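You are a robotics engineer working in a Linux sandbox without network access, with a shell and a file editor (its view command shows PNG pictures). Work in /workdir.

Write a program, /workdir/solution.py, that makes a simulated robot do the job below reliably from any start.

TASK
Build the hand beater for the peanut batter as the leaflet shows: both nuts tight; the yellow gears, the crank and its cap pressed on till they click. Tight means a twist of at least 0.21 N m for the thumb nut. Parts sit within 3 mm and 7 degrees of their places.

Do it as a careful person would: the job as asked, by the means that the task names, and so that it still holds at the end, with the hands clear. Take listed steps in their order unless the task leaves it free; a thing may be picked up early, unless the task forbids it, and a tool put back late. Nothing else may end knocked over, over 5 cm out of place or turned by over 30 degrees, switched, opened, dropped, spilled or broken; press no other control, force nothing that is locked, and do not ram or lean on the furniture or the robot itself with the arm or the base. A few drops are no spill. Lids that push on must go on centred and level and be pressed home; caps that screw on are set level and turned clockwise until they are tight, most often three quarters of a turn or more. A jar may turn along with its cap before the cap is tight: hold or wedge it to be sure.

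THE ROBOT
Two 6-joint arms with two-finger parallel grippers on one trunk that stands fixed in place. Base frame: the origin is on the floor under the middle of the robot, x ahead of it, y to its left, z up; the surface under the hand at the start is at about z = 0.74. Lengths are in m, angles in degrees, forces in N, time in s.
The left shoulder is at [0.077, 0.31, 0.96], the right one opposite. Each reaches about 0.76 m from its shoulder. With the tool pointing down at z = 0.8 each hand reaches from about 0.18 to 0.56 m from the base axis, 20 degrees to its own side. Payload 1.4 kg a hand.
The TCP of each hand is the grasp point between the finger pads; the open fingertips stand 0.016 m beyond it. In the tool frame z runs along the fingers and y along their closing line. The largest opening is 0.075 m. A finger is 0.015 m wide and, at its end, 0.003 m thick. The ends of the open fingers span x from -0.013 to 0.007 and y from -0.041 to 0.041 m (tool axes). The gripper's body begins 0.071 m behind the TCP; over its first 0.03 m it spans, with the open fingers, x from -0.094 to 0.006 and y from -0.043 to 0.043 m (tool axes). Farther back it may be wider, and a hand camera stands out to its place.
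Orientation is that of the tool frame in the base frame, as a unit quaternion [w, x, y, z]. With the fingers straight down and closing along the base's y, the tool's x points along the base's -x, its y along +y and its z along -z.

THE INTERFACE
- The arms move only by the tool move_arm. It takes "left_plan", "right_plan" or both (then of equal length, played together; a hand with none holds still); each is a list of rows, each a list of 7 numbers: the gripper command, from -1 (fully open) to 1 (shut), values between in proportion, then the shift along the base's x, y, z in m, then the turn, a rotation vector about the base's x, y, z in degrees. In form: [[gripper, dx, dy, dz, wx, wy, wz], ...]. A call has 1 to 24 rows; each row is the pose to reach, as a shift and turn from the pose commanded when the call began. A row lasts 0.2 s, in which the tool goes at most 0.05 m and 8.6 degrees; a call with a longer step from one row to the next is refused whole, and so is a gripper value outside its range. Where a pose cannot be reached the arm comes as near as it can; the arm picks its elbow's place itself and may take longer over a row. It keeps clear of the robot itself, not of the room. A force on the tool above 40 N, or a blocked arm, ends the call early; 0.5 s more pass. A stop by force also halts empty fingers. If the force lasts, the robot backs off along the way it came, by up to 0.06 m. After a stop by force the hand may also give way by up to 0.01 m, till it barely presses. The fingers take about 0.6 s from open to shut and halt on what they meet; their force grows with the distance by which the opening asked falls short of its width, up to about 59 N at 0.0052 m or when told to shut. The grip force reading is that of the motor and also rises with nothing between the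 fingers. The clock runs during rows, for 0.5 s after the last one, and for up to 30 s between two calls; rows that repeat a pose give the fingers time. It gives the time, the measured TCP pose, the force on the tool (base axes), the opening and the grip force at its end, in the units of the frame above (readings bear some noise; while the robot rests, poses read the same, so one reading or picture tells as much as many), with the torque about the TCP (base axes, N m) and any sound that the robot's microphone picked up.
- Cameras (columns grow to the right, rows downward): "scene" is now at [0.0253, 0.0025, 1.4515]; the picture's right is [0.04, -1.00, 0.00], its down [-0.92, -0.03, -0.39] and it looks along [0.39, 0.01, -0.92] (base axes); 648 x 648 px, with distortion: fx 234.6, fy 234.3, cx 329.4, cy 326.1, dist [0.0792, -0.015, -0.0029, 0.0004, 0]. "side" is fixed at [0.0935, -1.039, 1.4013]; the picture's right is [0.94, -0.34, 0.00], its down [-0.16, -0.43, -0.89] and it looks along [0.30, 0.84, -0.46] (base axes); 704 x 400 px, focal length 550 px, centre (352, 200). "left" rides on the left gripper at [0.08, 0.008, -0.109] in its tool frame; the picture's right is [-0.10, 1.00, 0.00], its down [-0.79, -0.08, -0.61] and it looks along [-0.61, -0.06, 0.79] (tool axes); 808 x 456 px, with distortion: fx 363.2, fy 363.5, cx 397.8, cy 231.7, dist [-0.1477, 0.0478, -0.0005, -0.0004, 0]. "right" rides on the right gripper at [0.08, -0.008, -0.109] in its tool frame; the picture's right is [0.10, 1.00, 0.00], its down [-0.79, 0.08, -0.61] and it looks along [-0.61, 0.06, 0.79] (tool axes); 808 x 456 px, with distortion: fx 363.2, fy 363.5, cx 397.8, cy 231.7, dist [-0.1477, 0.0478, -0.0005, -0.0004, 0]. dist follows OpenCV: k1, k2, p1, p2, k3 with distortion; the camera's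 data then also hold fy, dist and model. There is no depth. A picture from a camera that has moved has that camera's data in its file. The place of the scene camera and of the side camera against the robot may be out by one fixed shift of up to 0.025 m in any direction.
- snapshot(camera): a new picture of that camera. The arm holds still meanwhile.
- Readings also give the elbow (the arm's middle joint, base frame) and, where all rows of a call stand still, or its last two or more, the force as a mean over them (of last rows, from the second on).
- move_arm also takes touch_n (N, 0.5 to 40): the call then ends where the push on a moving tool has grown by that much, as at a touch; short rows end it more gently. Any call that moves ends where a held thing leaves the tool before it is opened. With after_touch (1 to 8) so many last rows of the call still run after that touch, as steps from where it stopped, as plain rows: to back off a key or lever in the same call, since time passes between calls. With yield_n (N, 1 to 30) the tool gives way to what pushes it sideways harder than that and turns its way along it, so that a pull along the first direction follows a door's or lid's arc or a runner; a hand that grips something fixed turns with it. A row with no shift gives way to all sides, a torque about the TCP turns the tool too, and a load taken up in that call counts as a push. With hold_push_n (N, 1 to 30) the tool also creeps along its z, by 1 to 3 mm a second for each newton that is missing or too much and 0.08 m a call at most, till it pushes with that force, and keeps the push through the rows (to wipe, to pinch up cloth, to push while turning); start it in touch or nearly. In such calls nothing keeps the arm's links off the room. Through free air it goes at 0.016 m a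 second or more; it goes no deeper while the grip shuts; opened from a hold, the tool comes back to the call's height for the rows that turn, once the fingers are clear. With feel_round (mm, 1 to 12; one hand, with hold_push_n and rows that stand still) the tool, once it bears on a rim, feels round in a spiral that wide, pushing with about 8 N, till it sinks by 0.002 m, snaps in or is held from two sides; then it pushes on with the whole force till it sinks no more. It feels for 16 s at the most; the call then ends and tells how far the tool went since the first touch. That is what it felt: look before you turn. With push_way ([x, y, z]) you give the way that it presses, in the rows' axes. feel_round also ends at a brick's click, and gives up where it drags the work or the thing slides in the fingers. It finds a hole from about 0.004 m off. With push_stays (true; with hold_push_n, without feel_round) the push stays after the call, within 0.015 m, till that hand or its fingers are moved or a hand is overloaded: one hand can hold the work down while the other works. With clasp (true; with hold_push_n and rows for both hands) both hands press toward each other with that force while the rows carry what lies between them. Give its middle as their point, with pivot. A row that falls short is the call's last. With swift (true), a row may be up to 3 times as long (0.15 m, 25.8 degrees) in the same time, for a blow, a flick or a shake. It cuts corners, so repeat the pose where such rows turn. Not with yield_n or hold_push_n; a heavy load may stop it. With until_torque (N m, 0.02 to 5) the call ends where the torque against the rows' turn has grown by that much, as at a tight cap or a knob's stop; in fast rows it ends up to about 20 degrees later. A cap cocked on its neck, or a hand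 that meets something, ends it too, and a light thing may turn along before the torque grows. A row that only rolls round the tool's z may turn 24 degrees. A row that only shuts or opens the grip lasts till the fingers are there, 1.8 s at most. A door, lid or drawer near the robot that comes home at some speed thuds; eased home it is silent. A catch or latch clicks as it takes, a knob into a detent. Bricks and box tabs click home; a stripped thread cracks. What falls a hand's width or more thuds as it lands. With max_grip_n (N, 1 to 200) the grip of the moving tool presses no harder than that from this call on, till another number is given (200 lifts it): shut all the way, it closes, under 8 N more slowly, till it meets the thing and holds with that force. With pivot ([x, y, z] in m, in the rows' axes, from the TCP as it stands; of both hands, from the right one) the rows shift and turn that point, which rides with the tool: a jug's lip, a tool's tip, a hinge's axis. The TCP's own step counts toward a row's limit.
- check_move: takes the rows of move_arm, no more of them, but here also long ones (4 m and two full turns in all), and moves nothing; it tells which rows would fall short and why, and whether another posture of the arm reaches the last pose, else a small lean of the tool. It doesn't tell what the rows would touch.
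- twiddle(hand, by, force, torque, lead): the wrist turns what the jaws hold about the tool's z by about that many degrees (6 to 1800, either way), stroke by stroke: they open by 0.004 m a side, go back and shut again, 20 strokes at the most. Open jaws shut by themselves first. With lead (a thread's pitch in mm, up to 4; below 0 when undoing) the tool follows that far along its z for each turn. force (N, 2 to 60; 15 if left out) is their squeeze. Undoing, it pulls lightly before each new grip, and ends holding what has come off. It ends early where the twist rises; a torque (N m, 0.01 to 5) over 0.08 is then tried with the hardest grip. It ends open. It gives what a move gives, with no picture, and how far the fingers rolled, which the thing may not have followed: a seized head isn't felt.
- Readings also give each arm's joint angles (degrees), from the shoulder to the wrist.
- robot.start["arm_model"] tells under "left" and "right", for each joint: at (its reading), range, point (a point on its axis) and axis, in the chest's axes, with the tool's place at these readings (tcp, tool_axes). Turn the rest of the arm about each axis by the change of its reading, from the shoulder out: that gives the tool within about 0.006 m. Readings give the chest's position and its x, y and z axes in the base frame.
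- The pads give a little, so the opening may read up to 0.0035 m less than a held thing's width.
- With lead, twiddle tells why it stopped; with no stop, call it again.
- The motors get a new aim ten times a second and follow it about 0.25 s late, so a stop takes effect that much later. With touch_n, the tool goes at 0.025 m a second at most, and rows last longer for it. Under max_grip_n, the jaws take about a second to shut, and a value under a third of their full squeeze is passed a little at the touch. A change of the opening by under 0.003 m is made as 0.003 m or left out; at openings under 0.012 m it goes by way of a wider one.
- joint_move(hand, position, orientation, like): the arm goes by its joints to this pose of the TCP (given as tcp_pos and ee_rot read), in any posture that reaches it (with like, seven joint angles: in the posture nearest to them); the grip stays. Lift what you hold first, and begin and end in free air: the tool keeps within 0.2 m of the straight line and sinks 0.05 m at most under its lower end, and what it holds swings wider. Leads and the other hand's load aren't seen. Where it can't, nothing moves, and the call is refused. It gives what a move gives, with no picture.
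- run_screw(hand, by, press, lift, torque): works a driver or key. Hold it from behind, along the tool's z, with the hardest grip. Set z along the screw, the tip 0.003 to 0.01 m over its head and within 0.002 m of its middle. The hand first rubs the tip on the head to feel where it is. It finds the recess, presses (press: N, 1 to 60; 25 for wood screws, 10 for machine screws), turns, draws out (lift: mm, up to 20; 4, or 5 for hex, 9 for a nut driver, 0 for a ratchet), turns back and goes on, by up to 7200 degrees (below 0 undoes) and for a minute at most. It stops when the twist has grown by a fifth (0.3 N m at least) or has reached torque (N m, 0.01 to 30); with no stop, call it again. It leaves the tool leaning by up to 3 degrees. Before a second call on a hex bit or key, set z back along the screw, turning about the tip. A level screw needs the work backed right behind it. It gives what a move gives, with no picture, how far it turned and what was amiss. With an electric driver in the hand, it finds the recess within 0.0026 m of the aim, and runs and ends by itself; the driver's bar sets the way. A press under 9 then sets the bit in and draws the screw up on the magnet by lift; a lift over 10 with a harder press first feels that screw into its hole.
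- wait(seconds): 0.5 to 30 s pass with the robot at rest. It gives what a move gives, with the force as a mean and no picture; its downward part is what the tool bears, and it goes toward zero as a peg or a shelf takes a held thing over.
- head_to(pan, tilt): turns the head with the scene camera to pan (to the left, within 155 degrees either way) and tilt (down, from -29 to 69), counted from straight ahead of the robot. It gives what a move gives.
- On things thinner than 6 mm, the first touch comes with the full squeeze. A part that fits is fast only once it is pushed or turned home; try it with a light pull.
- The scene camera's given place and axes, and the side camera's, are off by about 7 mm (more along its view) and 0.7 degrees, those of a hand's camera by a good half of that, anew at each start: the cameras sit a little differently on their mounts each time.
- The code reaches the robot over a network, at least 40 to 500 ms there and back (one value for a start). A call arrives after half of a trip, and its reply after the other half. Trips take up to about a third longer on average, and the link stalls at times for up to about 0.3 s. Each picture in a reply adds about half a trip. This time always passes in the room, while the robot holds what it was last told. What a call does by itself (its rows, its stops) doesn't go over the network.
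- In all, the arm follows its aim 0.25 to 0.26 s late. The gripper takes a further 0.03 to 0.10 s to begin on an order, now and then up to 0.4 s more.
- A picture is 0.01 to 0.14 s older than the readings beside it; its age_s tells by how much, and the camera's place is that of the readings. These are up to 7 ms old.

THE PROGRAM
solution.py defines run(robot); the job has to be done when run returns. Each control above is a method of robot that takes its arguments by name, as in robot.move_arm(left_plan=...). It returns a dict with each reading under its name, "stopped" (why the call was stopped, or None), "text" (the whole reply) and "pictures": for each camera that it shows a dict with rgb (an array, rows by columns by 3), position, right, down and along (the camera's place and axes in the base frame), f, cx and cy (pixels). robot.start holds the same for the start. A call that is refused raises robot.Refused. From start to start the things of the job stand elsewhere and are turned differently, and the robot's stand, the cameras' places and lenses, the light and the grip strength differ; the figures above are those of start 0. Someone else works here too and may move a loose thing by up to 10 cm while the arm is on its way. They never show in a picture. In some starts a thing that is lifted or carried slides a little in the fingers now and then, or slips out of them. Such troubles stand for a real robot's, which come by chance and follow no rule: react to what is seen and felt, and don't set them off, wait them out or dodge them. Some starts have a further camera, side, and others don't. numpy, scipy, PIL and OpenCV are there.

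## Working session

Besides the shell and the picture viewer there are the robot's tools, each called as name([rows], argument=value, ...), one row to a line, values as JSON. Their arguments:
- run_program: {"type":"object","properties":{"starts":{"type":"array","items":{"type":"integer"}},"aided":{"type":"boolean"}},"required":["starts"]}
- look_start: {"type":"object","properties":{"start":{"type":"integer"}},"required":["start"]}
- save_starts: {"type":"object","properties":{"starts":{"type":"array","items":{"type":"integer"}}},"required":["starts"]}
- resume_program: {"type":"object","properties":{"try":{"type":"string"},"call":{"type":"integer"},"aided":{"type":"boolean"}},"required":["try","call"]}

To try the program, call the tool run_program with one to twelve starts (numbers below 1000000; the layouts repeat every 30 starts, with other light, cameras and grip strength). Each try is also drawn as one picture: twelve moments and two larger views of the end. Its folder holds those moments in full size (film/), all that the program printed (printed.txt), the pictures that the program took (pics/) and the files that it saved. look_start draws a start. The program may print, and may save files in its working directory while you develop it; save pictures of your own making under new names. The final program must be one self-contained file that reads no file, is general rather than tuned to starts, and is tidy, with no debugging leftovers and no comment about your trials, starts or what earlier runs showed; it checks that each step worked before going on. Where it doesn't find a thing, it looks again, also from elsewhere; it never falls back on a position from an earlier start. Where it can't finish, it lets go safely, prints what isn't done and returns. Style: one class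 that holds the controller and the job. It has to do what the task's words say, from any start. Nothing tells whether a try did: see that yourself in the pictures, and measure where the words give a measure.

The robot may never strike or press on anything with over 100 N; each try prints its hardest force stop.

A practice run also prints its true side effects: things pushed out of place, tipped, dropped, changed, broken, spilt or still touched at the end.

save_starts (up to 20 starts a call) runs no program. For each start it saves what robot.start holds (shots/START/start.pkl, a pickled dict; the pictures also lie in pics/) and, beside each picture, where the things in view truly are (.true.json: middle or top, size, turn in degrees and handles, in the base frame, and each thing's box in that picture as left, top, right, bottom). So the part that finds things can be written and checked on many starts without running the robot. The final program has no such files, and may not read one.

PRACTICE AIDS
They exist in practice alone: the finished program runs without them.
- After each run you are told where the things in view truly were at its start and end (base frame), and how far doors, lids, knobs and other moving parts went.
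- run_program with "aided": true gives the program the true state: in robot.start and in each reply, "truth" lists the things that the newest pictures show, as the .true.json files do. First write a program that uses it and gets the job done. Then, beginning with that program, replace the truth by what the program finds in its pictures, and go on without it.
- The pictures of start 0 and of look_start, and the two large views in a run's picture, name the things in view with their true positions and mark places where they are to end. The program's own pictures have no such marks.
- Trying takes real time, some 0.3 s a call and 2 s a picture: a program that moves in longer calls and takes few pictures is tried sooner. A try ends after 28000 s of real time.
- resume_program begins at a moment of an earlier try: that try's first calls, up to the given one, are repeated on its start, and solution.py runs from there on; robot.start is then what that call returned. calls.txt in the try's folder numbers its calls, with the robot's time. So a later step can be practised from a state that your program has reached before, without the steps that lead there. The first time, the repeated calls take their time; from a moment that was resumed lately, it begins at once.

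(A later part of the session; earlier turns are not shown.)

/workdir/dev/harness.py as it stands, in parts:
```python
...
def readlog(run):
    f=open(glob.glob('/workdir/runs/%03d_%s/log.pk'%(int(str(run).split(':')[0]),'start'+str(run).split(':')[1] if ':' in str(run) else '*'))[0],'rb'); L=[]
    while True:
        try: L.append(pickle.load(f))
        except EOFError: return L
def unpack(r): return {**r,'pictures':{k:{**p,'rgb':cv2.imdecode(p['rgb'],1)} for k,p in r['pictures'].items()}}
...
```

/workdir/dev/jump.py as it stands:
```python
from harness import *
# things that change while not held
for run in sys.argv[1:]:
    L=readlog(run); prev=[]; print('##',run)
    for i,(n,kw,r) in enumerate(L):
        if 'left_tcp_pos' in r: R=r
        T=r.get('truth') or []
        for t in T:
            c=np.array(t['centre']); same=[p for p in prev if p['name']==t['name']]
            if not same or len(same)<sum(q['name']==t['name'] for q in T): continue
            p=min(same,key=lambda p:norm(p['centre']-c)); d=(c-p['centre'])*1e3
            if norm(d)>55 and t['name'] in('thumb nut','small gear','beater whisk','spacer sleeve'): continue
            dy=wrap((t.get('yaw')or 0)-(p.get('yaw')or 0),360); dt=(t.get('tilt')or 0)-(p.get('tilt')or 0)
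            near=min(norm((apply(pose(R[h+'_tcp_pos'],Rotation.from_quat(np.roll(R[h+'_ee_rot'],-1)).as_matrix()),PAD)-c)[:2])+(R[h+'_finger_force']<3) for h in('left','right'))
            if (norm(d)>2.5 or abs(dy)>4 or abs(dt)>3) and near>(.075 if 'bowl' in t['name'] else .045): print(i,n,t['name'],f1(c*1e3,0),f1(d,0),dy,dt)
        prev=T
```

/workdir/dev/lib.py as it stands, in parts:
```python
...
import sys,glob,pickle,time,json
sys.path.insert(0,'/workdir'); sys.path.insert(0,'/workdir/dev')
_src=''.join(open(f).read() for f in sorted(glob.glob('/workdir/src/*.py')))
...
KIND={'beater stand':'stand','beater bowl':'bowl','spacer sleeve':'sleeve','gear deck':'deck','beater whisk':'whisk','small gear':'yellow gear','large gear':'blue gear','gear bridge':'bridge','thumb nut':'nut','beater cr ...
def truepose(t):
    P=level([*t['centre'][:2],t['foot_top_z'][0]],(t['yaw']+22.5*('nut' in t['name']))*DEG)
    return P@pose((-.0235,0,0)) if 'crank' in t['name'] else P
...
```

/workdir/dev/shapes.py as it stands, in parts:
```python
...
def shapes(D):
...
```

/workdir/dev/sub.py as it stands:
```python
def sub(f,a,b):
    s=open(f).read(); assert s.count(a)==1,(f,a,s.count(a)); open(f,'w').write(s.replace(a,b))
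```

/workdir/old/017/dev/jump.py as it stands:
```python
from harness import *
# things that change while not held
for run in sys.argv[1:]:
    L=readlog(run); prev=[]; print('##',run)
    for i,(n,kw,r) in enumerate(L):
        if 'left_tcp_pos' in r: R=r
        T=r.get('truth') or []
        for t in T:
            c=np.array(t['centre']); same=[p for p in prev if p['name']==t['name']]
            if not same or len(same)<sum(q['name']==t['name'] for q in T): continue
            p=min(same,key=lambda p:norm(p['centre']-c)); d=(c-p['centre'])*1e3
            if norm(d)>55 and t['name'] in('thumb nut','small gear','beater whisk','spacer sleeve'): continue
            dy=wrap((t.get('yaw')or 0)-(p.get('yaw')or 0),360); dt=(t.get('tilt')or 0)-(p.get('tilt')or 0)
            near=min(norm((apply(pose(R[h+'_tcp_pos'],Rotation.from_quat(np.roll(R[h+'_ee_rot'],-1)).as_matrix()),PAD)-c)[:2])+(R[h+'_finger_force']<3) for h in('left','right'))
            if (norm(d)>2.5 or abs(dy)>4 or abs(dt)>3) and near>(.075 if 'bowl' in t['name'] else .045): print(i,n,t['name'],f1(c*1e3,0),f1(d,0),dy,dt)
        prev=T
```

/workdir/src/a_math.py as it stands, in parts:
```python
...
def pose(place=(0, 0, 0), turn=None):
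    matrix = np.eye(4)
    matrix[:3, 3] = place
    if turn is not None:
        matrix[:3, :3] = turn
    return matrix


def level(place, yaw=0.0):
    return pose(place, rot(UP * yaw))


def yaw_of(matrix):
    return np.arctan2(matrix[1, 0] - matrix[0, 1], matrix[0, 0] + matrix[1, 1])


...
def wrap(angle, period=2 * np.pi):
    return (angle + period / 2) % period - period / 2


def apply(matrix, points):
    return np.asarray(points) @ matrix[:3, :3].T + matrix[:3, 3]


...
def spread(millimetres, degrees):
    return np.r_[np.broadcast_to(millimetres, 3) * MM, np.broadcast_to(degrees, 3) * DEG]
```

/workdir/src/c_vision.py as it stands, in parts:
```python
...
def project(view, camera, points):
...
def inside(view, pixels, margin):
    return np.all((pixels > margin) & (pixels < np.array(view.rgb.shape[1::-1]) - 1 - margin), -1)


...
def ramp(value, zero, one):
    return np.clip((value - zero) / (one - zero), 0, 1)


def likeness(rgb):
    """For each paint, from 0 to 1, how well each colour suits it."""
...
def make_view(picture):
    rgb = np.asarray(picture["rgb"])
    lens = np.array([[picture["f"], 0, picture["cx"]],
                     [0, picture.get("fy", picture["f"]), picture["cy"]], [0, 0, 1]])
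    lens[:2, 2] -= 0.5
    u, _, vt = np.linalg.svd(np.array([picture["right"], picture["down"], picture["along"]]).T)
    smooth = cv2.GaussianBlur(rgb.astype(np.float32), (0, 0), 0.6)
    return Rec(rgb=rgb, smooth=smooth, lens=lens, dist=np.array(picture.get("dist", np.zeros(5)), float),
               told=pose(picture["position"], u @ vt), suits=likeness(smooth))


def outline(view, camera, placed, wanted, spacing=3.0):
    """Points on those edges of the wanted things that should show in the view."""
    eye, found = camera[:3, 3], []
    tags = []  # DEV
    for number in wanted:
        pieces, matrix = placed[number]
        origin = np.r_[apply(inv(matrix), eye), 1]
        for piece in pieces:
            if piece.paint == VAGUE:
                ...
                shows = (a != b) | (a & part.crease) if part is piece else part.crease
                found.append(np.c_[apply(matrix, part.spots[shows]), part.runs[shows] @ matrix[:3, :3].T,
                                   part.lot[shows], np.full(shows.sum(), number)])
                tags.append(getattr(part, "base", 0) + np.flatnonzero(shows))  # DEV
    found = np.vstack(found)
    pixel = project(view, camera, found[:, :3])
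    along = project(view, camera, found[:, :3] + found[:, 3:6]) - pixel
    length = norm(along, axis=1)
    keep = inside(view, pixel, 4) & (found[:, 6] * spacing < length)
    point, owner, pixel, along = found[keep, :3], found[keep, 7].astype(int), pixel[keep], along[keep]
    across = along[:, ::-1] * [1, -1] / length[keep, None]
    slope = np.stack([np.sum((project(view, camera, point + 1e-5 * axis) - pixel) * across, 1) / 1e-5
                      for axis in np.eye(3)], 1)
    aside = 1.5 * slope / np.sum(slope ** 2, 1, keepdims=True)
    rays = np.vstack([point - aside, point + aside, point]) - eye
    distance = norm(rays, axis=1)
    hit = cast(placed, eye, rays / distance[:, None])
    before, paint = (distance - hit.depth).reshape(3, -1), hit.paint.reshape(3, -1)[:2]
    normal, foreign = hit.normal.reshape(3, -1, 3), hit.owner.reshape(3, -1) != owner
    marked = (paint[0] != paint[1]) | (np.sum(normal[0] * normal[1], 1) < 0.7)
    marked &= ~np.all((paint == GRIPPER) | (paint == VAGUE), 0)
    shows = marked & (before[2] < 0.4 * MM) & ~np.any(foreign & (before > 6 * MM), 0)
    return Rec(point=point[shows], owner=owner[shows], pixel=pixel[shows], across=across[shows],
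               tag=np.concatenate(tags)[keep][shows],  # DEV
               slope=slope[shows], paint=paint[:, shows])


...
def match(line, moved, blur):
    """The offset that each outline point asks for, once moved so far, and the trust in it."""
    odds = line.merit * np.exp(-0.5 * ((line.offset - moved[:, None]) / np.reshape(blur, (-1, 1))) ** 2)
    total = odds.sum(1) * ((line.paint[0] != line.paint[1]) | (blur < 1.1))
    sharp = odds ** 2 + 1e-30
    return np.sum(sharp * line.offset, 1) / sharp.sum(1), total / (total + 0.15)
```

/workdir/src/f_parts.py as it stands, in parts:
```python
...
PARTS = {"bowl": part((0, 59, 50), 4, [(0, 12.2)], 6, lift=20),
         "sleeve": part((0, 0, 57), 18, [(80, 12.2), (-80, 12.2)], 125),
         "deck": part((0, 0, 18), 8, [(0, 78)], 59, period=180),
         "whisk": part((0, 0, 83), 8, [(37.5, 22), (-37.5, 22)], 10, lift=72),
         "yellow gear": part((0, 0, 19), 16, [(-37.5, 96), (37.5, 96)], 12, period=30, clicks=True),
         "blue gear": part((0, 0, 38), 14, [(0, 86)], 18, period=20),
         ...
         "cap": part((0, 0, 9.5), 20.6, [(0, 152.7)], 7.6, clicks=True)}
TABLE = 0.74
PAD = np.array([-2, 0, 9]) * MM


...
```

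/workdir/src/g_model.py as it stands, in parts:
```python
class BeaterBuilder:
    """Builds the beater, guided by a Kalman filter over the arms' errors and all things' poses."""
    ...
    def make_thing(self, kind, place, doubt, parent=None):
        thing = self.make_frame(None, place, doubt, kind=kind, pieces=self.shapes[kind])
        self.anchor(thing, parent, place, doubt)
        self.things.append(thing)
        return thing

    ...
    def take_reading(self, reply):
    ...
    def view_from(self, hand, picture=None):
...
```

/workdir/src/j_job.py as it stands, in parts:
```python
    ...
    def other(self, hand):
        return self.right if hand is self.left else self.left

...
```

View /workdir/v/m.png

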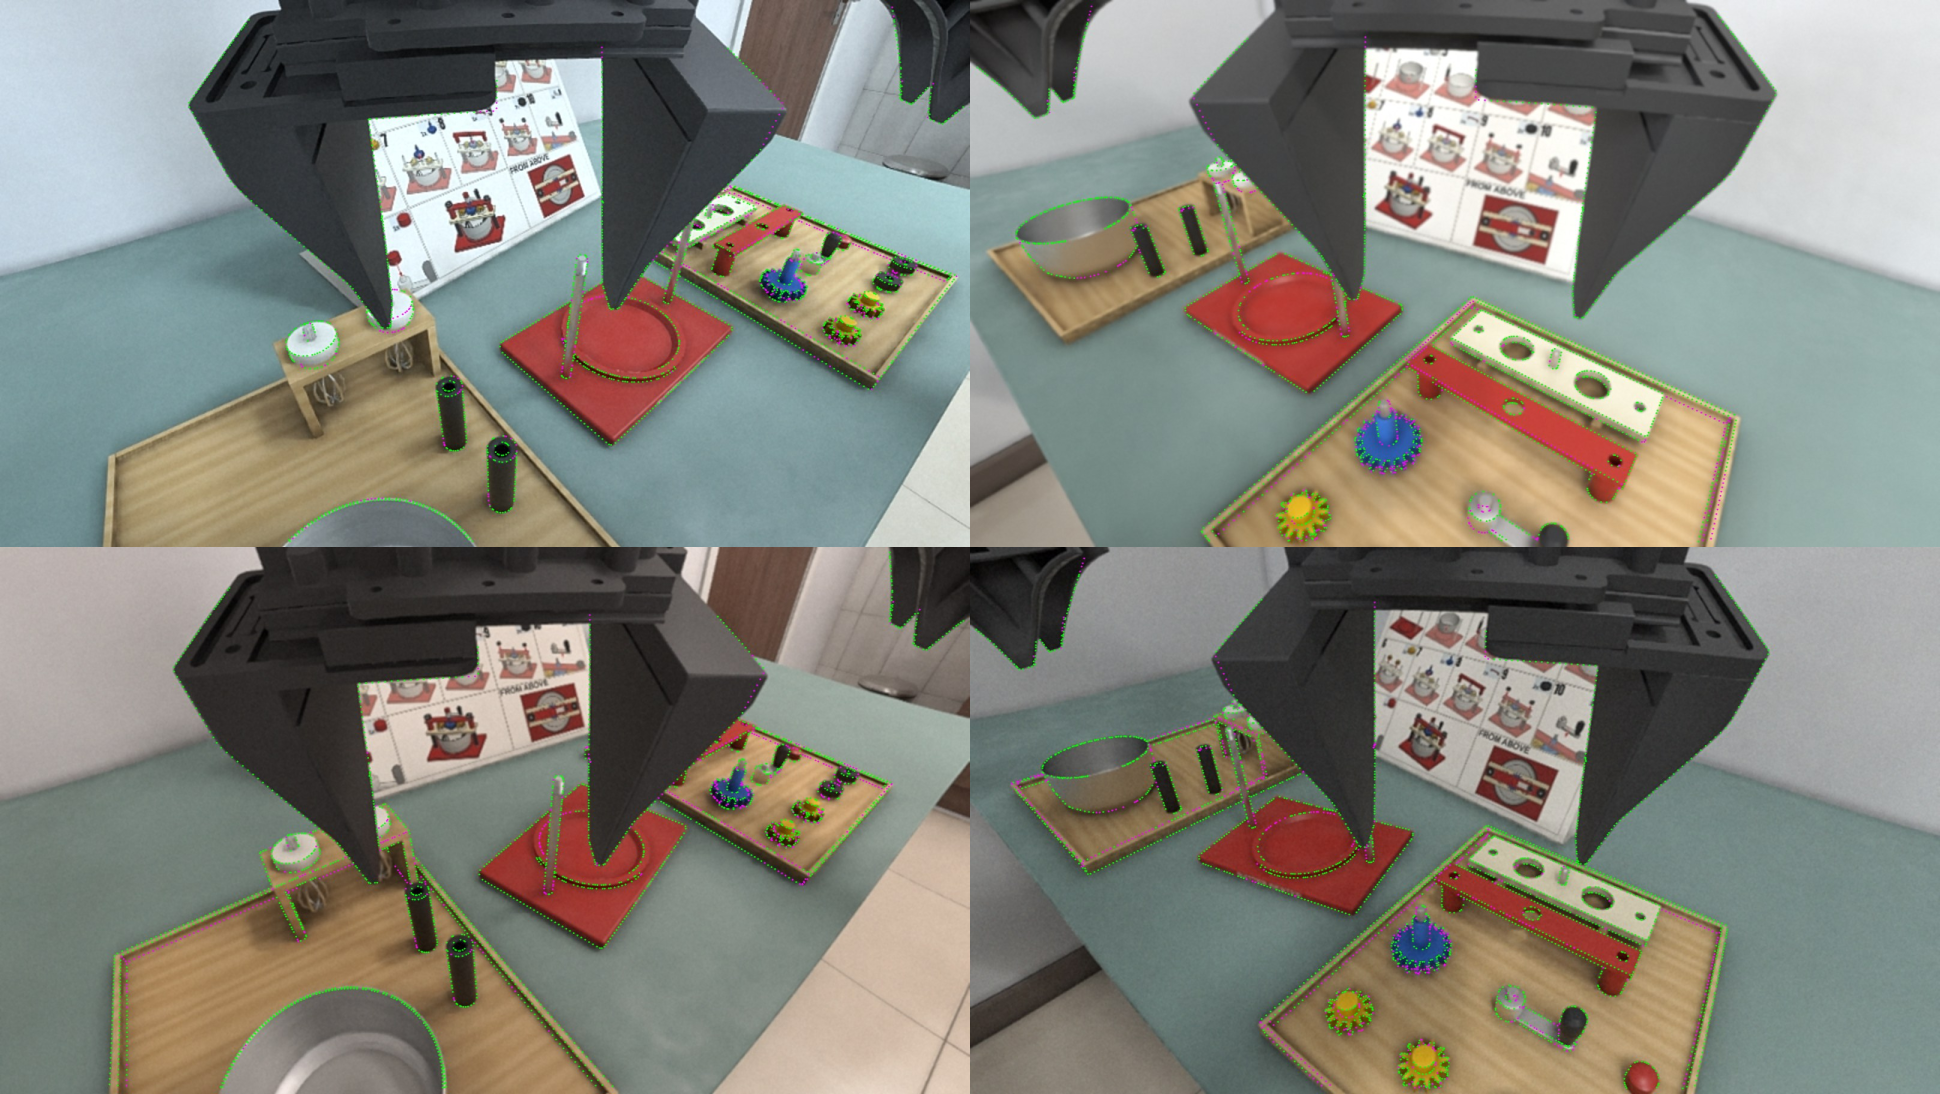

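```bash
cd /workdir && cat runs/017_*/printed.txt | grep real; python - <<'E'
import glob,re,collections,numpy as np
D=collections.defaultdict(list)
for f in glob.glob('/workdir/runs/017_*/out.txt'):
    k=None
    for l in open(f):
        if l.startswith('   plan'): k=re.match(r'   plan (.*) (left|right)',l)[1]; i=0
        m=re.search(r'confirm (\S+)',l)
        if m: D[k,i].append(float(m[1])); i+=1
for k in sorted({k for k,i in D}): print(k,*[f'| {np.nanmin(D[k,i]):.2f} {np.nanmedian(D[k,i]):.2f} n{np.isnan(D[k,i]).sum()}' for i in range(3)])
E
sed -n 1,75p runs/017_start2/out.txt | cut -c1-190
```

```text
real 2018 cpu 85 calls 615 pics 173
real 428 cpu 36 calls 214 pics 73
real 628 cpu 57 calls 299 pics 105
real 1970 cpu 95 calls 627 pics 175
real 223 cpu 22 calls 114 pics 43
real 2062 cpu 99 calls 750 pics 176
real 2031 cpu 87 calls 621 pics 173
real 446 cpu 40 calls 221 pics 77
blue gear | 0.57 0.59 n0 | 0.56 0.59 n0 | 0.54 0.58 n0
bowl | 0.62 0.70 n0 | 0.68 0.71 n0 | 0.68 0.71 n0
bridge | 0.75 0.76 n0 | 0.68 0.73 n0 | 0.60 0.64 n0
cap | 0.77 0.78 n0 | 0.70 0.72 n0 | 0.62 0.65 n0
crank | 0.53 0.56 n0 | 0.51 0.55 n0 | 0.53 0.55 n0
deck | 0.60 0.70 n0 | 0.54 0.67 n0 | 0.51 0.60 n0
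nut | 0.34 0.44 n0 | 0.35 0.46 n0 | 0.32 0.51 n0
sleeve | 0.51 0.59 n0 | 0.53 0.63 n0 | 0.55 0.65 n0
whisk | 0.67 0.73 n0 | 0.53 0.67 n0 | 0.44 0.56 n0
yellow gear | 0.01 0.59 n0 | 0.56 0.58 n0 | 0.54 0.56 n0
   #1 l 13r d[79.1 -259.5 9.0 -5.2 -17.8 -30.0] z968.8 F[2 1 0] T[0.03 -0.01 -0.06] o75.0/0 lag[-0.2 1.5 -0.6 0.2 0.3 0.1] {'swift': False} 
   #2 r 13r d[105.0 235.8 11.3 5.2 -18.3 30.1] z969.8 F[-2 -2 0] T[0.01 0.01 0.02] o75.0/0 lag[-1.5 -1.4 -0.2 -0.1 0.5 0.2] {'swift': False} 
['stand', 'bowl', 'deck', 'sleeve', 'whisk', 'sleeve', 'whisk', 'blue gear', 'bridge', 'yellow gear', 'nut', 'yellow gear', 'nut', 'crank', 'cap', 'tray', 'rack', 'tray']
   #4 fit left sta60 fin70 fin76 fin75 fin74
   #5 fit right sta72 fin78 fin61 fin69 fin79
   plan bowl left 1.98 [ 25.  -0. -45.]
   #6 l 10r d[33.4 25.5 -117.0 -3.1 -7.6 28.8] z855.3 F[0 -1 2] T[-0.03 0.04 -0.03] o26.0/0 lag[-0.0 -1.8 2.9 -0.2 -0.3 -0.8] {'swift': False} 
   #7 fit left sta64 fin58 fin70
  >7 confirm 0.73 true-est [0.6 -1.7 -0.3] yaw -88.0/-90 tilt 0 z [8 68] 
   #8 l 5r d[-3.7 3.5 -32.9 0.3 0.3 0.6] z822.1 F[-0 0 1] T[-0.03 0.01 0.00] o26.0/0 lag[0.5 -2.0 2.6 -0.2 -0.1 -0.3] {'swift': False} 
   #9 fit left sta65 fin58 fin58
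  >9 confirm 0.71 true-est [0.7 -1.4 -0.5] yaw -88.0/-91 tilt 0 z [8 68] 
   #10 l 4r d[0.0 0.9 -14.1 0.1 0.1 0.1] z807.2 F[3 -0 2] T[-0.02 0.08 0.01] o26.0/0 lag[0.1 -2.6 1.8 -0.2 -0.2 -0.3] {'swift': False} 
   #11 fit left sta65 fin59 fin48
  >11 confirm 0.71 true-est [1.1 -1.6 -0.6] yaw -88.0/-90 tilt 0 z [8 68] 
   #12 l 2r d[0.0 0.0 0.0 0.0 0.0 0.0] z809.4 F[-0 -2 4] T[0.36 0.08 0.12] o4.4/57 lag[2.7 0.3 4.0 0.5 -0.6 0.1] {'max_grip_n': 200} 
   #13 l 5r d[2.8 1.7 32.3 0.6 -0.5 0.4] z831.6 F[-0 -1 -3] T[-0.02 -0.04 -0.01] o4.2/57 lag[-5.6 -1.4 -6.1 -0.4 1.3 -0.0] {'swift': False} 
   #14 fit left sta64 bow70 fin59 fin44
  >14 held bowl [2.4 -4.8 3.0 4.7 -0.2 -1.3] true-est [0.8 -1.8 -1.6] yaw -86.0/-90 tilt 5 z [22 95] 
   watch 45 0.37
   #15 r 9r d[-34.9 157.6 -74.3 15.7 -17.0 11.9] z898.8 F[0 0 1] T[0.00 0.03 0.06] o75.0/0 lag[0.1 0.5 3.3 0.0 -0.2 0.3] {'swift': False} 
   #16 l 23r d[31.7 -280.6 -7.6 4.5 -1.7 -45.3] z827.8 F[1 -1 0] T[-0.04 0.07 0.03] o4.2/57 lag[-5.0 1.1 -2.4 0.2 0.8 0.3] {'swift': False} 
   #17 fit left sta52 bow70 fin55 fin40 fin77
   #18 fit right sta63 bow61 fin39 fin68 fin75
  >18 off bowl [-2.5 5.1 14.9 0.4 0.9 0.5] true-est [-0.1 -0.6 -0.2] yaw -131.0/-135 tilt 1 z [26 89] 
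   #19 l 2r d[-0.6 -2.7 0.1 -0.1 -0.6 -0.1] z827.2 F[-0 0 -0] T[-0.06 0.10 0.01] o4.2/57 lag[-4.9 1.8 -3.1 0.2 1.3 0.2] {'swift': False} 
   #20 l 2r d[0.6 -1.1 0.5 -0.1 -0.3 -0.1] z827.4 F[5 -2 -2] T[0.00 0.20 0.10] o4.2/57 lag[-5.9 1.7 -3.5 0.4 1.5 0.2] {'swift': False} 
   #21 l 2r d[0.8 -0.5 0.4 -0.2 -0.2 -0.0] z827.0 F[-1 1 -1] T[-0.07 0.06 0.03] o4.2/56 lag[-6.0 2.3 -4.3 0.4 1.6 0.2] {'swift': False} 
   #22 l 2r d[0.9 0.1 0.6 -0.1 -0.2 0.1] z827.3 F[1 0 -2] T[-0.04 0.11 0.03] o4.2/57 lag[-6.2 2.5 -4.6 0.4 1.6 0.1] {'swift': False} 
   #23 l 2r d[0.8 0.1 0.5 -0.1 -0.1 0.1] z827.4 F[-2 2 -2] T[-0.08 0.09 0.03] o4.2/57 lag[-6.7 2.7 -5.0 0.5 1.7 0.1] {'swift': False} 
   #24 l 2r d[0.7 0.0 0.4 -0.1 -0.1 0.1] z827.7 F[2 -2 -1] T[-0.02 0.12 0.01] o4.2/57 lag[-5.8 1.6 -5.1 0.3 1.5 0.1] {'swift': False} 
   #25 fit left sta49 bow69 fin56 fin40 fin75
   #26 fit right sta64 bow65 fin42 fin68 fin76
  >26 off bowl [0.3 0.4 14.3 -0.0 0.2 0.1] true-est [0.3 -0.1 0.3] yaw -132.0/-136 tilt 0 z [26 87] 
   #27 l 2r d[-0.6 -0.4 -4.2 0.0 -0.2 -0.1] z825.9 F[1 -0 -0] T[-0.04 0.09 -0.02] o4.2/57 lag[-4.7 0.7 -2.7 0.0 1.2 0.0] {'swift': False} 
   #28 l 2r d[-1.1 -0.4 -0.8 0.1 0.1 -0.1] z824.8 F[-2 1 -2] T[-0.06 0.07 -0.02] o4.2/57 lag[-4.2 1.7 -3.0 -0.1 1.3 0.2] {'swift': False} 
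   #29 l 10r d[-8.8 5.5 -17.7 1.4 2.1 0.0] z812.8 F[1 -1 1] T[-0.07 -0.02 -0.01] o4.2/57 lag[0.8 -1.9 2.7 -0.8 -0.2 0.0] {'swift': False} 
  >29 entry bowl [-2.9 2.7 -0.2 0.4 0.5 0.0] 
   #30 l 2r d[1.4 -1.4 -1.9 -0.3 -0.4 -0.1] z812.6 F[-3 2 2] T[-0.09 -0.03 0.03] o4.2/57 lag[-0.5 -0.5 4.4 -0.4 0.4 0.1] {'swift': False} 
  >30 down bowl [-3.0 2.6 -0.4 0.5 0.7 -0.0] 
   #31 l 3r d[4.4 -2.0 8.0 -0.6 -1.0 -0.0] z813.7 F[0 -0 -0] T[-0.02 0.11 0.02] o4.2/57 lag[-4.2 1.9 -2.4 0.1 1.2 0.2] {'swift': False} 
   #32 l 2r d[0.0 0.0 0.0 0.0 0.0 0.0] z813.6 F[-0 1 -0] T[0.00 0.08 -0.01] o14.2/0 lag[-4.4 1.7 -2.5 0.1 1.2 0.2] {'max_grip_n': 200} 
   #33 l 5r d[0.5 0.2 41.0 0.0 -0.2 0.1] z852.0 F[1 -0 -1] T[-0.04 -0.04 0.01] o14.2/0 lag[-1.7 0.5 -5.1 -0.0 0.7 0.0] {'swift': False} 
   #34 fit left sta68 bow74 fin67 fin62 fin71
   #35 fit right sta63 bow69 fin50 fin70 fin74
  >35 free bowl [-2.3 2.5 0.0 0.3 0.4 -0.3] true-est [-0.1 -0.1 0.5] yaw -132.0/-136 tilt 1 z [12 74] 
== CK done bowl call 36 clock 51.4 pics 13
   plan sleeve left 1.75 [ 25.  -0. -75.]
   #37 l 19r d[70.0 233.0 9.3 -6.3 2.0 44.6] z869.8 F[-0 0 1] T[0.02 0.04 0.02] o40.2/0 lag[0.3 -1.2 3.4 0.2 -0.4 -0.4] {'swift': False} 
   #38 fit left sta58 bow68 fin72 fin71
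  >38 confirm 0.58 true-est [-0.6 -0.9 -0.1] yaw -88.0/-88 tilt 0 z [8 74] 
   #39 l 5r d[-2.9 2.8 -37.0 -0.1 0.8 0.3] z833.1 F[-0 -1 0] T[0.02 0.06 -0.01] o40.2/0 lag[-0.0 -0.4 3.7 0.3 -0.1 -0.2] {'swift': False} 
   #40 fit left sta54 bow68 fin70 fin71
  >40 confirm 0.54 true-est [-1.2 -0.7 -0.1] yaw -88.0/-88 tilt 0 z [8 74] 
   #41 l 5r d[-0.3 0.4 -16.1 -0.1 0.3 0.0] z816.7 F[0 -1 2] T[0.03 0.04 -0.03] o40.2/0 lag[0.0 -0.5 3.4 0.0 -0.3 -0.0] {'swift': False} 
   #42 l 2r d[-0.5 0.1 -1.0 0.1 0.2 -0.0] z815.3 F[-1 -1 1] T[0.02 0.02 0.03] o40.2/0 lag[-0.2 0.1 3.0 -0.0 -0.4 0.0] {'swift': False} 
   #43 fit left sta55 bow65 fin70 fin71
  >43 confirm 0.59 true-est [-1.4 -0.5 -0.1] yaw -88.0/-88 tilt 0 z [8 74] 
   #44 l 2r d[0.0 0.0 0.0 0.0 0.0 0.0] z814.1 F[-2 0 0] T[0.00 -0.05 0.02] o16.8/57 lag[0.0 -0.5 1.7 0.1 -0.2 0.1] {'max_grip_n': 200} 
   #45 l 4r d[0.7 -0.3 24.4 0.0 -0.0 0.1] z831.5 F[0 0 -1] T[0.04 -0.03 0.00] o16.8/56 lag[-2.9 0.1 -5.3 -0.0 0.8 -0.2] {'swift': False} 
   #46 fit left sta53 bow68 sle60 fin65 fin57
  >46 held sleeve [-0.2 -0.1 -1.9 -0.0 -0.5 -0.0] true-est [-0.6 -1.0 -0.8] yaw -88.0/-87 tilt 1 z [25 91] 
   watch 15 0.33
   #47 r 7r d[-19.9 16.8 102.2 -0.6 0.2 -30.4] z998.2 F[-1 -2 -1] T[0.02 0.00 0.03] o75.0/0 lag[-0.1 -1.5 0.7 0.1 -0.3 0.2] {'swift': False} 
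   #48 l 18r d[-30.5 -272.4 121.7 0.7 -1.3 -75.2] z957.5 F[2 -2 1] T[0.04 0.04 0.04] o16.8/57 lag[-0.5 2.0 -1.0 0.2 0.1 0.2] {'swift': False} 
   #49 fit left sta74 sle68 fin69 fin65 fin50
   #50 fit right sta60 bow74 sle73 fin37 fin73 fin79
  >50 off sleeve [2.5 4.3 136.1 0.4 -0.1 0.7] true-est [-0.9 -0.4 0.3] yaw -163.0/-162 tilt 1 z [149 215] 
   #51 l 2r d[-1.6 -2.5 -3.6 -0.3 -0.0 -0.5] z950.7 F[3 -1 1] T[0.04 0.00 -0.04] o16.8/57 lag[-0.3 2.7 -4.2 0.6 0.5 0.5] {'swift': False} 
   #52 l 2r d[-0.2 -0.7 1.4 -0.2 -0.1 -0.2] z952.2 F[-2 1 -2] T[0.01 -0.05 -0.03] o16.8/57 lag[0.4 2.3 -4.1 0.3 0.5 0.4] {'swift': False} 
   #53 fit left sta77 sle70 fin68 fin65 fin51
   #54 fit right sta60 bow74 sle79 fin39 fin74 fin78
  >54 off sleeve [1.1 0.9 131.0 0.2 0.2 0.3] true-est [-0.7 -0.0 0.4] yaw -163.0/-162 tilt 0 z [144 210] 
   #55 l 2r d[-0.6 -0.4 -2.0 -0.1 -0.2 -0.2] z949.4 F[3 -2 1] T[0.06 0.02 0.00] o16.8/57 lag[0.2 2.6 -4.9 0.6 0.7 0.6] {'swift': False} 
   #56 l 9r d[-4.5 3.6 -18.2 1.4 1.7 0.0] z939.1 F[-2 2 -1] T[-0.08 -0.10 0.00] o16.8/58 lag[3.8 -1.9 3.0 -0.5 -0.8 0.2] {'swift': False} 
```

```bash
cd /workdir && cat > /tmp/e.py <<'E'
import sys; sys.path.insert(0,'/workdir/dev')
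from sub import sub
f='/workdir/src/c_vision.py'
sub(f,'def outline(view, camera, placed, wanted, spacing=3.0):','def outline(view, camera, placed, wanted, beside=1.5):')
sub(f,'(found[:, 6] * spacing < length)','(found[:, 6] * 3 < length)')
sub(f,'aside = 1.5 * slope','aside = beside * slope')
sub(f,'slope=slope[shows], paint=paint[:, shows])','slope=slope[shows], aside=aside[shows], paint=paint[:, shows])')
open(f,'a').write('''

def stencil(placed, there, margin):
    """Pairs of points to either side of a shape's edges as seen from the origin, and their paints."""
    zoom = 5 * norm(there[:3, 3]) / margin
    view = Rec(size=np.array([2000, 2000]), dist=np.zeros(5), lens=np.array([[zoom, 0, 1000], [0, zoom, 1000]]))
    gaze = pose(turn=rot([0, np.arctan2(there[0, 3], there[2, 3]), 0]))
    line = outline(view, gaze, [(pieces, there @ matrix) for pieces, matrix in placed], range(len(placed)), 5)
    chosen = np.flatnonzero((line.paint[0] != line.paint[1]) & (line.paint.min(0) < VAGUE))
    chosen = chosen[(np.arange(64) * 0.618034 % 1 * len(chosen)).astype(int)]
    return np.stack([line.point - line.aside, line.point + line.aside])[:, chosen], line.paint[:, chosen]


def search(view, camera, placed, height, period, free):
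    """Level poses on the table at which a shape suits the free part of a picture, the best first."""
    eye = camera[:3, 3]
    size = max(norm(apply(matrix, piece.corners)[:, :2], axis=1).max()
               for pieces, matrix in placed for piece in pieces)
    step = max(size / 20, 2.5 * MM, 2 * (eye[2] - height) / view.lens[0, 0])
    suits, found = likeness(view.smooth) * free, []
    suits[VAGUE:] = 1
    turns = np.linspace(0, period, int(period * size / step / 2) + 1, endpoint=False)
    for ring in np.arange(0.05, 0.8, 0.1):
        farther, bearings = (axis.ravel() for axis in np.meshgrid(np.arange(-0.05, 0.05, step),
                                                                  np.arange(0, 2 * np.pi, step / (ring + 0.05))))
        feet = (ring + farther) * np.exp(1j * bearings)
        feet = np.c_[feet.real + eye[0], feet.imag + eye[1], np.full(len(feet), height)]
        usable = np.flatnonzero(np.all((feet[:, :2] > WORK_AREA[0]) & (feet[:, :2] < WORK_AREA[1]), 1))
        usable = usable[inside(view, project(view, camera, feet[usable]), 4)]
        for turn in turns if len(usable) else ():
            points, paints = stencil(placed, level((ring, 0, height - eye[2]), turn), step)
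            left, total = usable, np.zeros(len(usable))
            for first, last, least in ((0, 6, 0.1), (6, 20, 0.17), (20, 64, 0.22)):
                point, paint = points[:, None, first:last], paints[:, None, first:last]
                flat = (point[..., 0] + farther[left, None] + 1j * point[..., 1]) * np.exp(1j * bearings[left, None])
                pixels = project(view, camera, np.stack(np.broadcast_arrays(flat.real, flat.imag, point[..., 2]), -1) + eye)
                column, row = np.moveaxis(np.clip(pixels + 0.5, 0, view.size - 1).astype(int), -1, 0)
                contrast = norm(np.subtract(*view.smooth[row, column]), axis=-1)
                fitting = suits[paint, row, column] * (1 - (paint < GRIPPER) * suits[paint, row[::-1], column[::-1]])
                total = total + np.sum(fitting.prod(0) * ramp(contrast, 10, 45), 1)
                left, total = left[total > least * last], total[total > least * last]
            found += [(total[k] / 64, level(feet[left[k]], turn + bearings[left[k]])) for k in np.argsort(-total)[:200]]
    best = []
    for score, place in sorted(found, key=lambda pair: -pair[0]):
        if all(norm(place[:2, 3] - other[:2, 3]) > max(size / 2, 15 * MM) for _, other in best):
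            best.append((score, place))
    return best[:5]
''')
sub(f,'(pixels < np.array(view.rgb.shape[1::-1]) - 1 - margin)','(pixels < view.size - 1 - margin)')
sub(f,'''told=pose(picture["position"], u @ vt), suits=likeness(smooth))''','''told=pose(picture["position"], u @ vt), size=np.array(rgb.shape[1::-1]))''')
sub('/workdir/src/f_parts.py','TABLE = 0.74\n','TABLE = 0.74\nWORK_AREA = np.array([[0.22, -0.6], [0.72, 0.6]])\n')
E
python /tmp/e.py; cat > dev/t10.py <<'E'
from harness import *
# search with true camera pose
PER={'stand':np.pi,'tray':np.pi}
H={'stand':.74,'tray':.74,'deck':.758,'whisk':.752}
for run in sys.argv[1:]:
    L=readlog(run)[:6]; st=unpack(L[0][2]); B=BeaterBuilder(Rec(start=st)); seen={}
    for h in B.hands: B.fit(B.view_from(h,st['pictures'][h.name]),h.fingers)
    B.take_reading(L[2][2])
    for t in st['truth']+L[3][2]['truth']+L[4][2]['truth']+L[5][2]['truth']: seen[t['name'],*np.round(t['centre'],2)]=t
    for t in seen.values(): B.make_thing(KIND[t['name']],truepose(t),spread([1,1,.1],[.05,.05,1.5]))
    for i,h in ((3,None),(4,B.left),(5,B.right)):
        v=B.view_from(h,list(unpack(L[i][2])['pictures'].values())[0]); B.fit(v,B.things); C=B.place(v.camera)
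        print(run,i)
        for k in ['stand','tray']+(list(PARTS) if h else []):
            t0=time.time(); R=search(v,C,[(B.shapes[k],np.eye(4))],H.get(k,.748),PER.get(k) or PARTS[k].period,1.0)
            T=[B.place(t) for t in B.things if t.kind==k]
            def d(P):
                Q=min(T,key=lambda Q:norm(Q[:2,3]-P[:2,3])); e=norm(Q[:2,3]-P[:2,3])*1e3
                return f'({e:.0f},{wrap(yaw_of(P)-yaw_of(Q),PER.get(k) or PARTS[k].period or 1e-9)/DEG:.0f})' if e<15 else 'x'
            print(f'   {k:12}{time.time()-t0:.1f}s',*[f'{s:.2f}{d(P)}' for s,P in R])
E
cd dev && python t10.py 17:1 17:17
```

```text
17:1 3
   stand       2.0s 0.80(2,-1) 0.36x 0.35x 0.33x 0.33x
   tray        1.5s 0.86(12,1) 0.83x 0.47x 0.45x 0.41x
17:1 4
   stand       2.6s 0.79(6,1) 0.42x 0.41x 0.40x 0.39x
   tray        1.3s 0.66x 0.61x 0.53x 0.43x 0.40x
   bowl        0.5s 0.82x 0.80x 0.80x 0.78x 0.78x
   sleeve      0.2s 0.87(1,-0) 0.86(1,0) 0.53x 0.49x 0.43(14,-0)
   deck        6.7s 0.70(10,-3) 0.68x 0.65x 0.65x 0.65x
   whisk       0.5s 0.93(2,0) 0.78x 0.75x 0.75x 0.73x
   yellow gear 0.2s 0.80(1,6) 0.79(3,5)
   blue gear   0.3s 0.74(0,4) 0.31x 0.24x 0.24x 0.23x
   bridge      1.7s 0.91(2,2) 0.48x 0.42x 0.41x 0.39x
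   nut         0.2s 0.71(7,0) 0.60x 0.57(2,0) 0.57x 0.53x
   crank       31.6s 0.91x 0.89(2,1) 0.78x 0.77x 0.74x
   cap         0.2s 0.72x 0.71x 0.64x 0.60x 0.52x
17:1 5
   stand       2.6s 0.75(3,0) 0.46x 0.43x 0.40x 0.40x
   tray        1.8s 0.75x 0.62(7,7) 0.52x 0.47x 0.43x
   bowl        0.5s 0.83(6,0) 0.79x 0.76x 0.71x 0.66x
   sleeve      0.2s 0.84(2,0) 0.81(5,-0) 0.63x 0.58(10,-0) 0.58x
   deck        4.4s 0.99(2,-1) 0.72x 0.67x 0.67x 0.65x
   whisk       0.3s 0.85x 0.83(2,-0) 0.74x 0.74x 0.73x
   yellow gear 0.2s 0.60(1,-4)
   blue gear   0.3s 0.66(0,-2)
   bridge      1.7s 0.97(2,-0) 0.49x 0.48x 0.45x 0.43x
   nut         0.2s 0.61x 0.47x 0.44x 0.43x 0.42x
   crank       27.2s 0.80x 0.74x 0.72(2,-6) 0.68x 0.67x
   cap         0.2s 0.65x 0.64x 0.60x 0.58x 0.53x
17:17 3
   stand       2.1s 0.79(2,-0) 0.34x 0.34x 0.34x 0.34x
   tray        1.3s 0.72(6,-3) 0.66(8,0) 0.49x 0.40x 0.36x
17:17 4
   stand       2.6s 0.66(2,1) 0.44x 0.43x 0.43x 0.41x
   tray        1.7s 0.64(7,5) 0.58x 0.55x 0.43x 0.39x
   bowl        0.5s 0.79x 0.69x 0.67x 0.67x 0.66x
   sleeve      0.2s 0.63(1,-0) 0.55(3,-0) 0.52x 0.49x 0.39x
   deck        3.8s 0.61x 0.53x 0.53x 0.52x 0.49x
   whisk       0.3s 0.85(5,-0) 0.72x 0.69x 0.64x 0.59x
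   yellow gear 0.3s 0.80(1,-3) 0.76(3,-5) 0.24x
   blue gear   0.3s 0.57(4,-0) 0.29x 0.25(11,-10) 0.23x
   bridge      1.8s 0.55x 0.53(7,1) 0.43x 0.43x 0.40x
   nut         0.2s 0.51x 0.50x 0.48x 0.46x 0.45(4,-0)
   crank       26.0s 0.75x 0.72(2,-0) 0.69x 0.64x 0.63x
   cap         0.2s 0.66(10,-0) 0.58x 0.55x 0.48x 0.46x
17:17 5
   stand       2.4s 0.68(4,1) 0.44x 0.43x 0.43x 0.41x
   tray        1.8s 0.73(8,-0) 0.69(10,-1) 0.52x 0.47x 0.47x
   bowl        0.4s 0.84(5,-0) 0.75x 0.74x 0.66x 0.65x
   sleeve      0.2s 0.78(5,-0) 0.59(4,0) 0.52x 0.51(12,-0) 0.46x
   deck        2.8s 0.96(6,2) 0.67x 0.64x 0.60x 0.60x
   whisk       0.3s 0.68x 0.65x 0.63x 0.61x 0.59x
   yellow gear 0.2s 0.64(0,7) 0.58(2,-6)
   blue gear   0.3s 0.71(1,-2)
   bridge      1.7s 0.96(2,1) 0.47x 0.44x 0.43x 0.40x
   nut         0.2s 0.59x 0.46x 0.41x 0.40x 0.39x
   crank       26.2s 0.86(2,-1) 0.69x 0.67x 0.67x 0.64x
   cap         0.1s 0.84(2,0) 0.61x 0.59x 0.58x 0.53x
```

```bash
cd /workdir/dev && python jump.py 17:9 17:12 17:23 2>&1 | cut -c1-120 | head -60; grep -h -E "free whisk|down whisk" ../runs/017_*/out.txt | cut -c1-130
```

```text
## 17:9
200 move_arm beater whisk [507 -1 809] [-3 -1 4] 74.0 11
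201 move_arm beater whisk [519 5 812] [12 6 3] -2.0 13
## 17:12
120 move_arm gear deck [491 45 831] [0 0 -4] 0.0 -1
204 move_arm beater whisk [476 14 814] [-12 5 9] 3.0 31
## 17:23
  >139 down whisk [-3.0 1.7 -0.7 0.6 0.3 0.2] 
  >144 free whisk [-1.5 0.2 -0.5 0.7 0.2 0.2] true-est [0.1 -1.4 0.2] yaw -118.0/-115 tilt 0 z [22 108] 
  >166 down whisk [-0.8 0.6 -0.6 0.3 0.3 -0.1] 
  >171 free whisk [0.3 0.1 -0.2 0.6 0.1 -0.8] true-est [0.2 -1.4 0.1] yaw -118.0/-119 tilt 0 z [22 108] 
  >145 down whisk [-1.4 0.8 -0.9 0.1 0.4 0.1] 
  >150 free whisk [-1.0 0.8 -0.5 0.3 0.1 -0.1] true-est [-0.6 -0.8 0.1] yaw -114.0/-115 tilt 0 z [22 108] 
  >176 down whisk [-2.7 0.4 -1.3 0.3 0.8 -0.4] 
  >181 free whisk [-1.0 -0.3 -0.2 0.3 0.0 -1.4] true-est [-0.9 -0.5 -0.3] yaw -116.0/-116 tilt 0 z [22 108] 
  >143 down whisk [-1.8 1.1 -1.2 0.1 0.3 -0.0] 
  >148 free whisk [-1.3 1.1 -0.6 0.4 0.3 0.3] true-est [-0.7 -0.6 0.1] yaw -121.0/-121 tilt 0 z [22 108] 
  >170 down whisk [-1.5 -0.3 -0.8 -0.1 0.3 0.0] 
  >175 free whisk [-0.5 -0.1 -0.4 0.2 -0.4 -0.0] true-est [-0.7 -0.2 -0.2] yaw -106.0/-106 tilt 0 z [22 108] 
  >141 down whisk [-2.2 1.1 -0.4 0.1 0.5 -0.1] 
  >146 free whisk [-1.4 0.4 -0.3 0.2 0.4 -0.1] true-est [-0.0 -0.7 -0.2] yaw -118.0/-117 tilt 0 z [22 108] 
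  >170 down whisk [-1.3 0.2 -1.0 0.1 0.2 -0.1] 
  >175 free whisk [-1.6 0.2 -0.4 0.1 0.1 -0.1] true-est [-0.1 -0.3 -0.2] yaw -119.0/-119 tilt 0 z [22 108] 
  >140 down whisk [-2.2 1.4 -0.8 0.4 0.4 -0.1] 
  >145 free whisk [-1.7 1.3 -0.6 0.6 -0.0 -1.1] true-est [-0.4 -0.5 0.4] yaw -115.0/-116 tilt 0 z [22 108] 
  >169 down whisk [-2.2 1.6 -0.7 0.3 0.6 -0.3] 
  >174 free whisk [-1.4 1.4 -0.2 0.4 -0.2 -0.8] true-est [-0.3 -0.6 -0.2] yaw -115.0/-116 tilt 0 z [22 108] 
  >139 down whisk [-1.3 0.1 -0.6 0.0 0.2 -0.1] 
  >144 free whisk [-0.9 0.1 -0.4 0.2 0.1 -0.0] true-est [-0.2 -0.7 0.2] yaw -121.0/-122 tilt 0 z [22 108] 
  >168 down whisk [-2.7 0.1 -1.0 0.4 0.5 -0.2] 
  >173 free whisk [-1.8 -0.1 -0.3 0.3 0.1 -0.8] true-est [-0.5 -1.2 0.2] yaw -121.0/-120 tilt 0 z [22 108] 
  >143 down whisk [-2.2 1.0 -0.8 0.3 0.5 0.1] 
  >148 free whisk [-1.4 0.7 -0.5 0.4 0.2 -0.2] true-est [-0.7 -0.7 0.1] yaw -120.0/-118 tilt 0 z [22 108] 
  >172 down whisk [-2.1 1.1 -0.9 0.3 0.4 -0.1] 
  >177 free whisk [-1.8 0.3 -0.3 0.5 0.4 -0.5] true-est [0.3 -1.1 -0.2] yaw -90.0/-90 tilt 0 z [22 108] 
```

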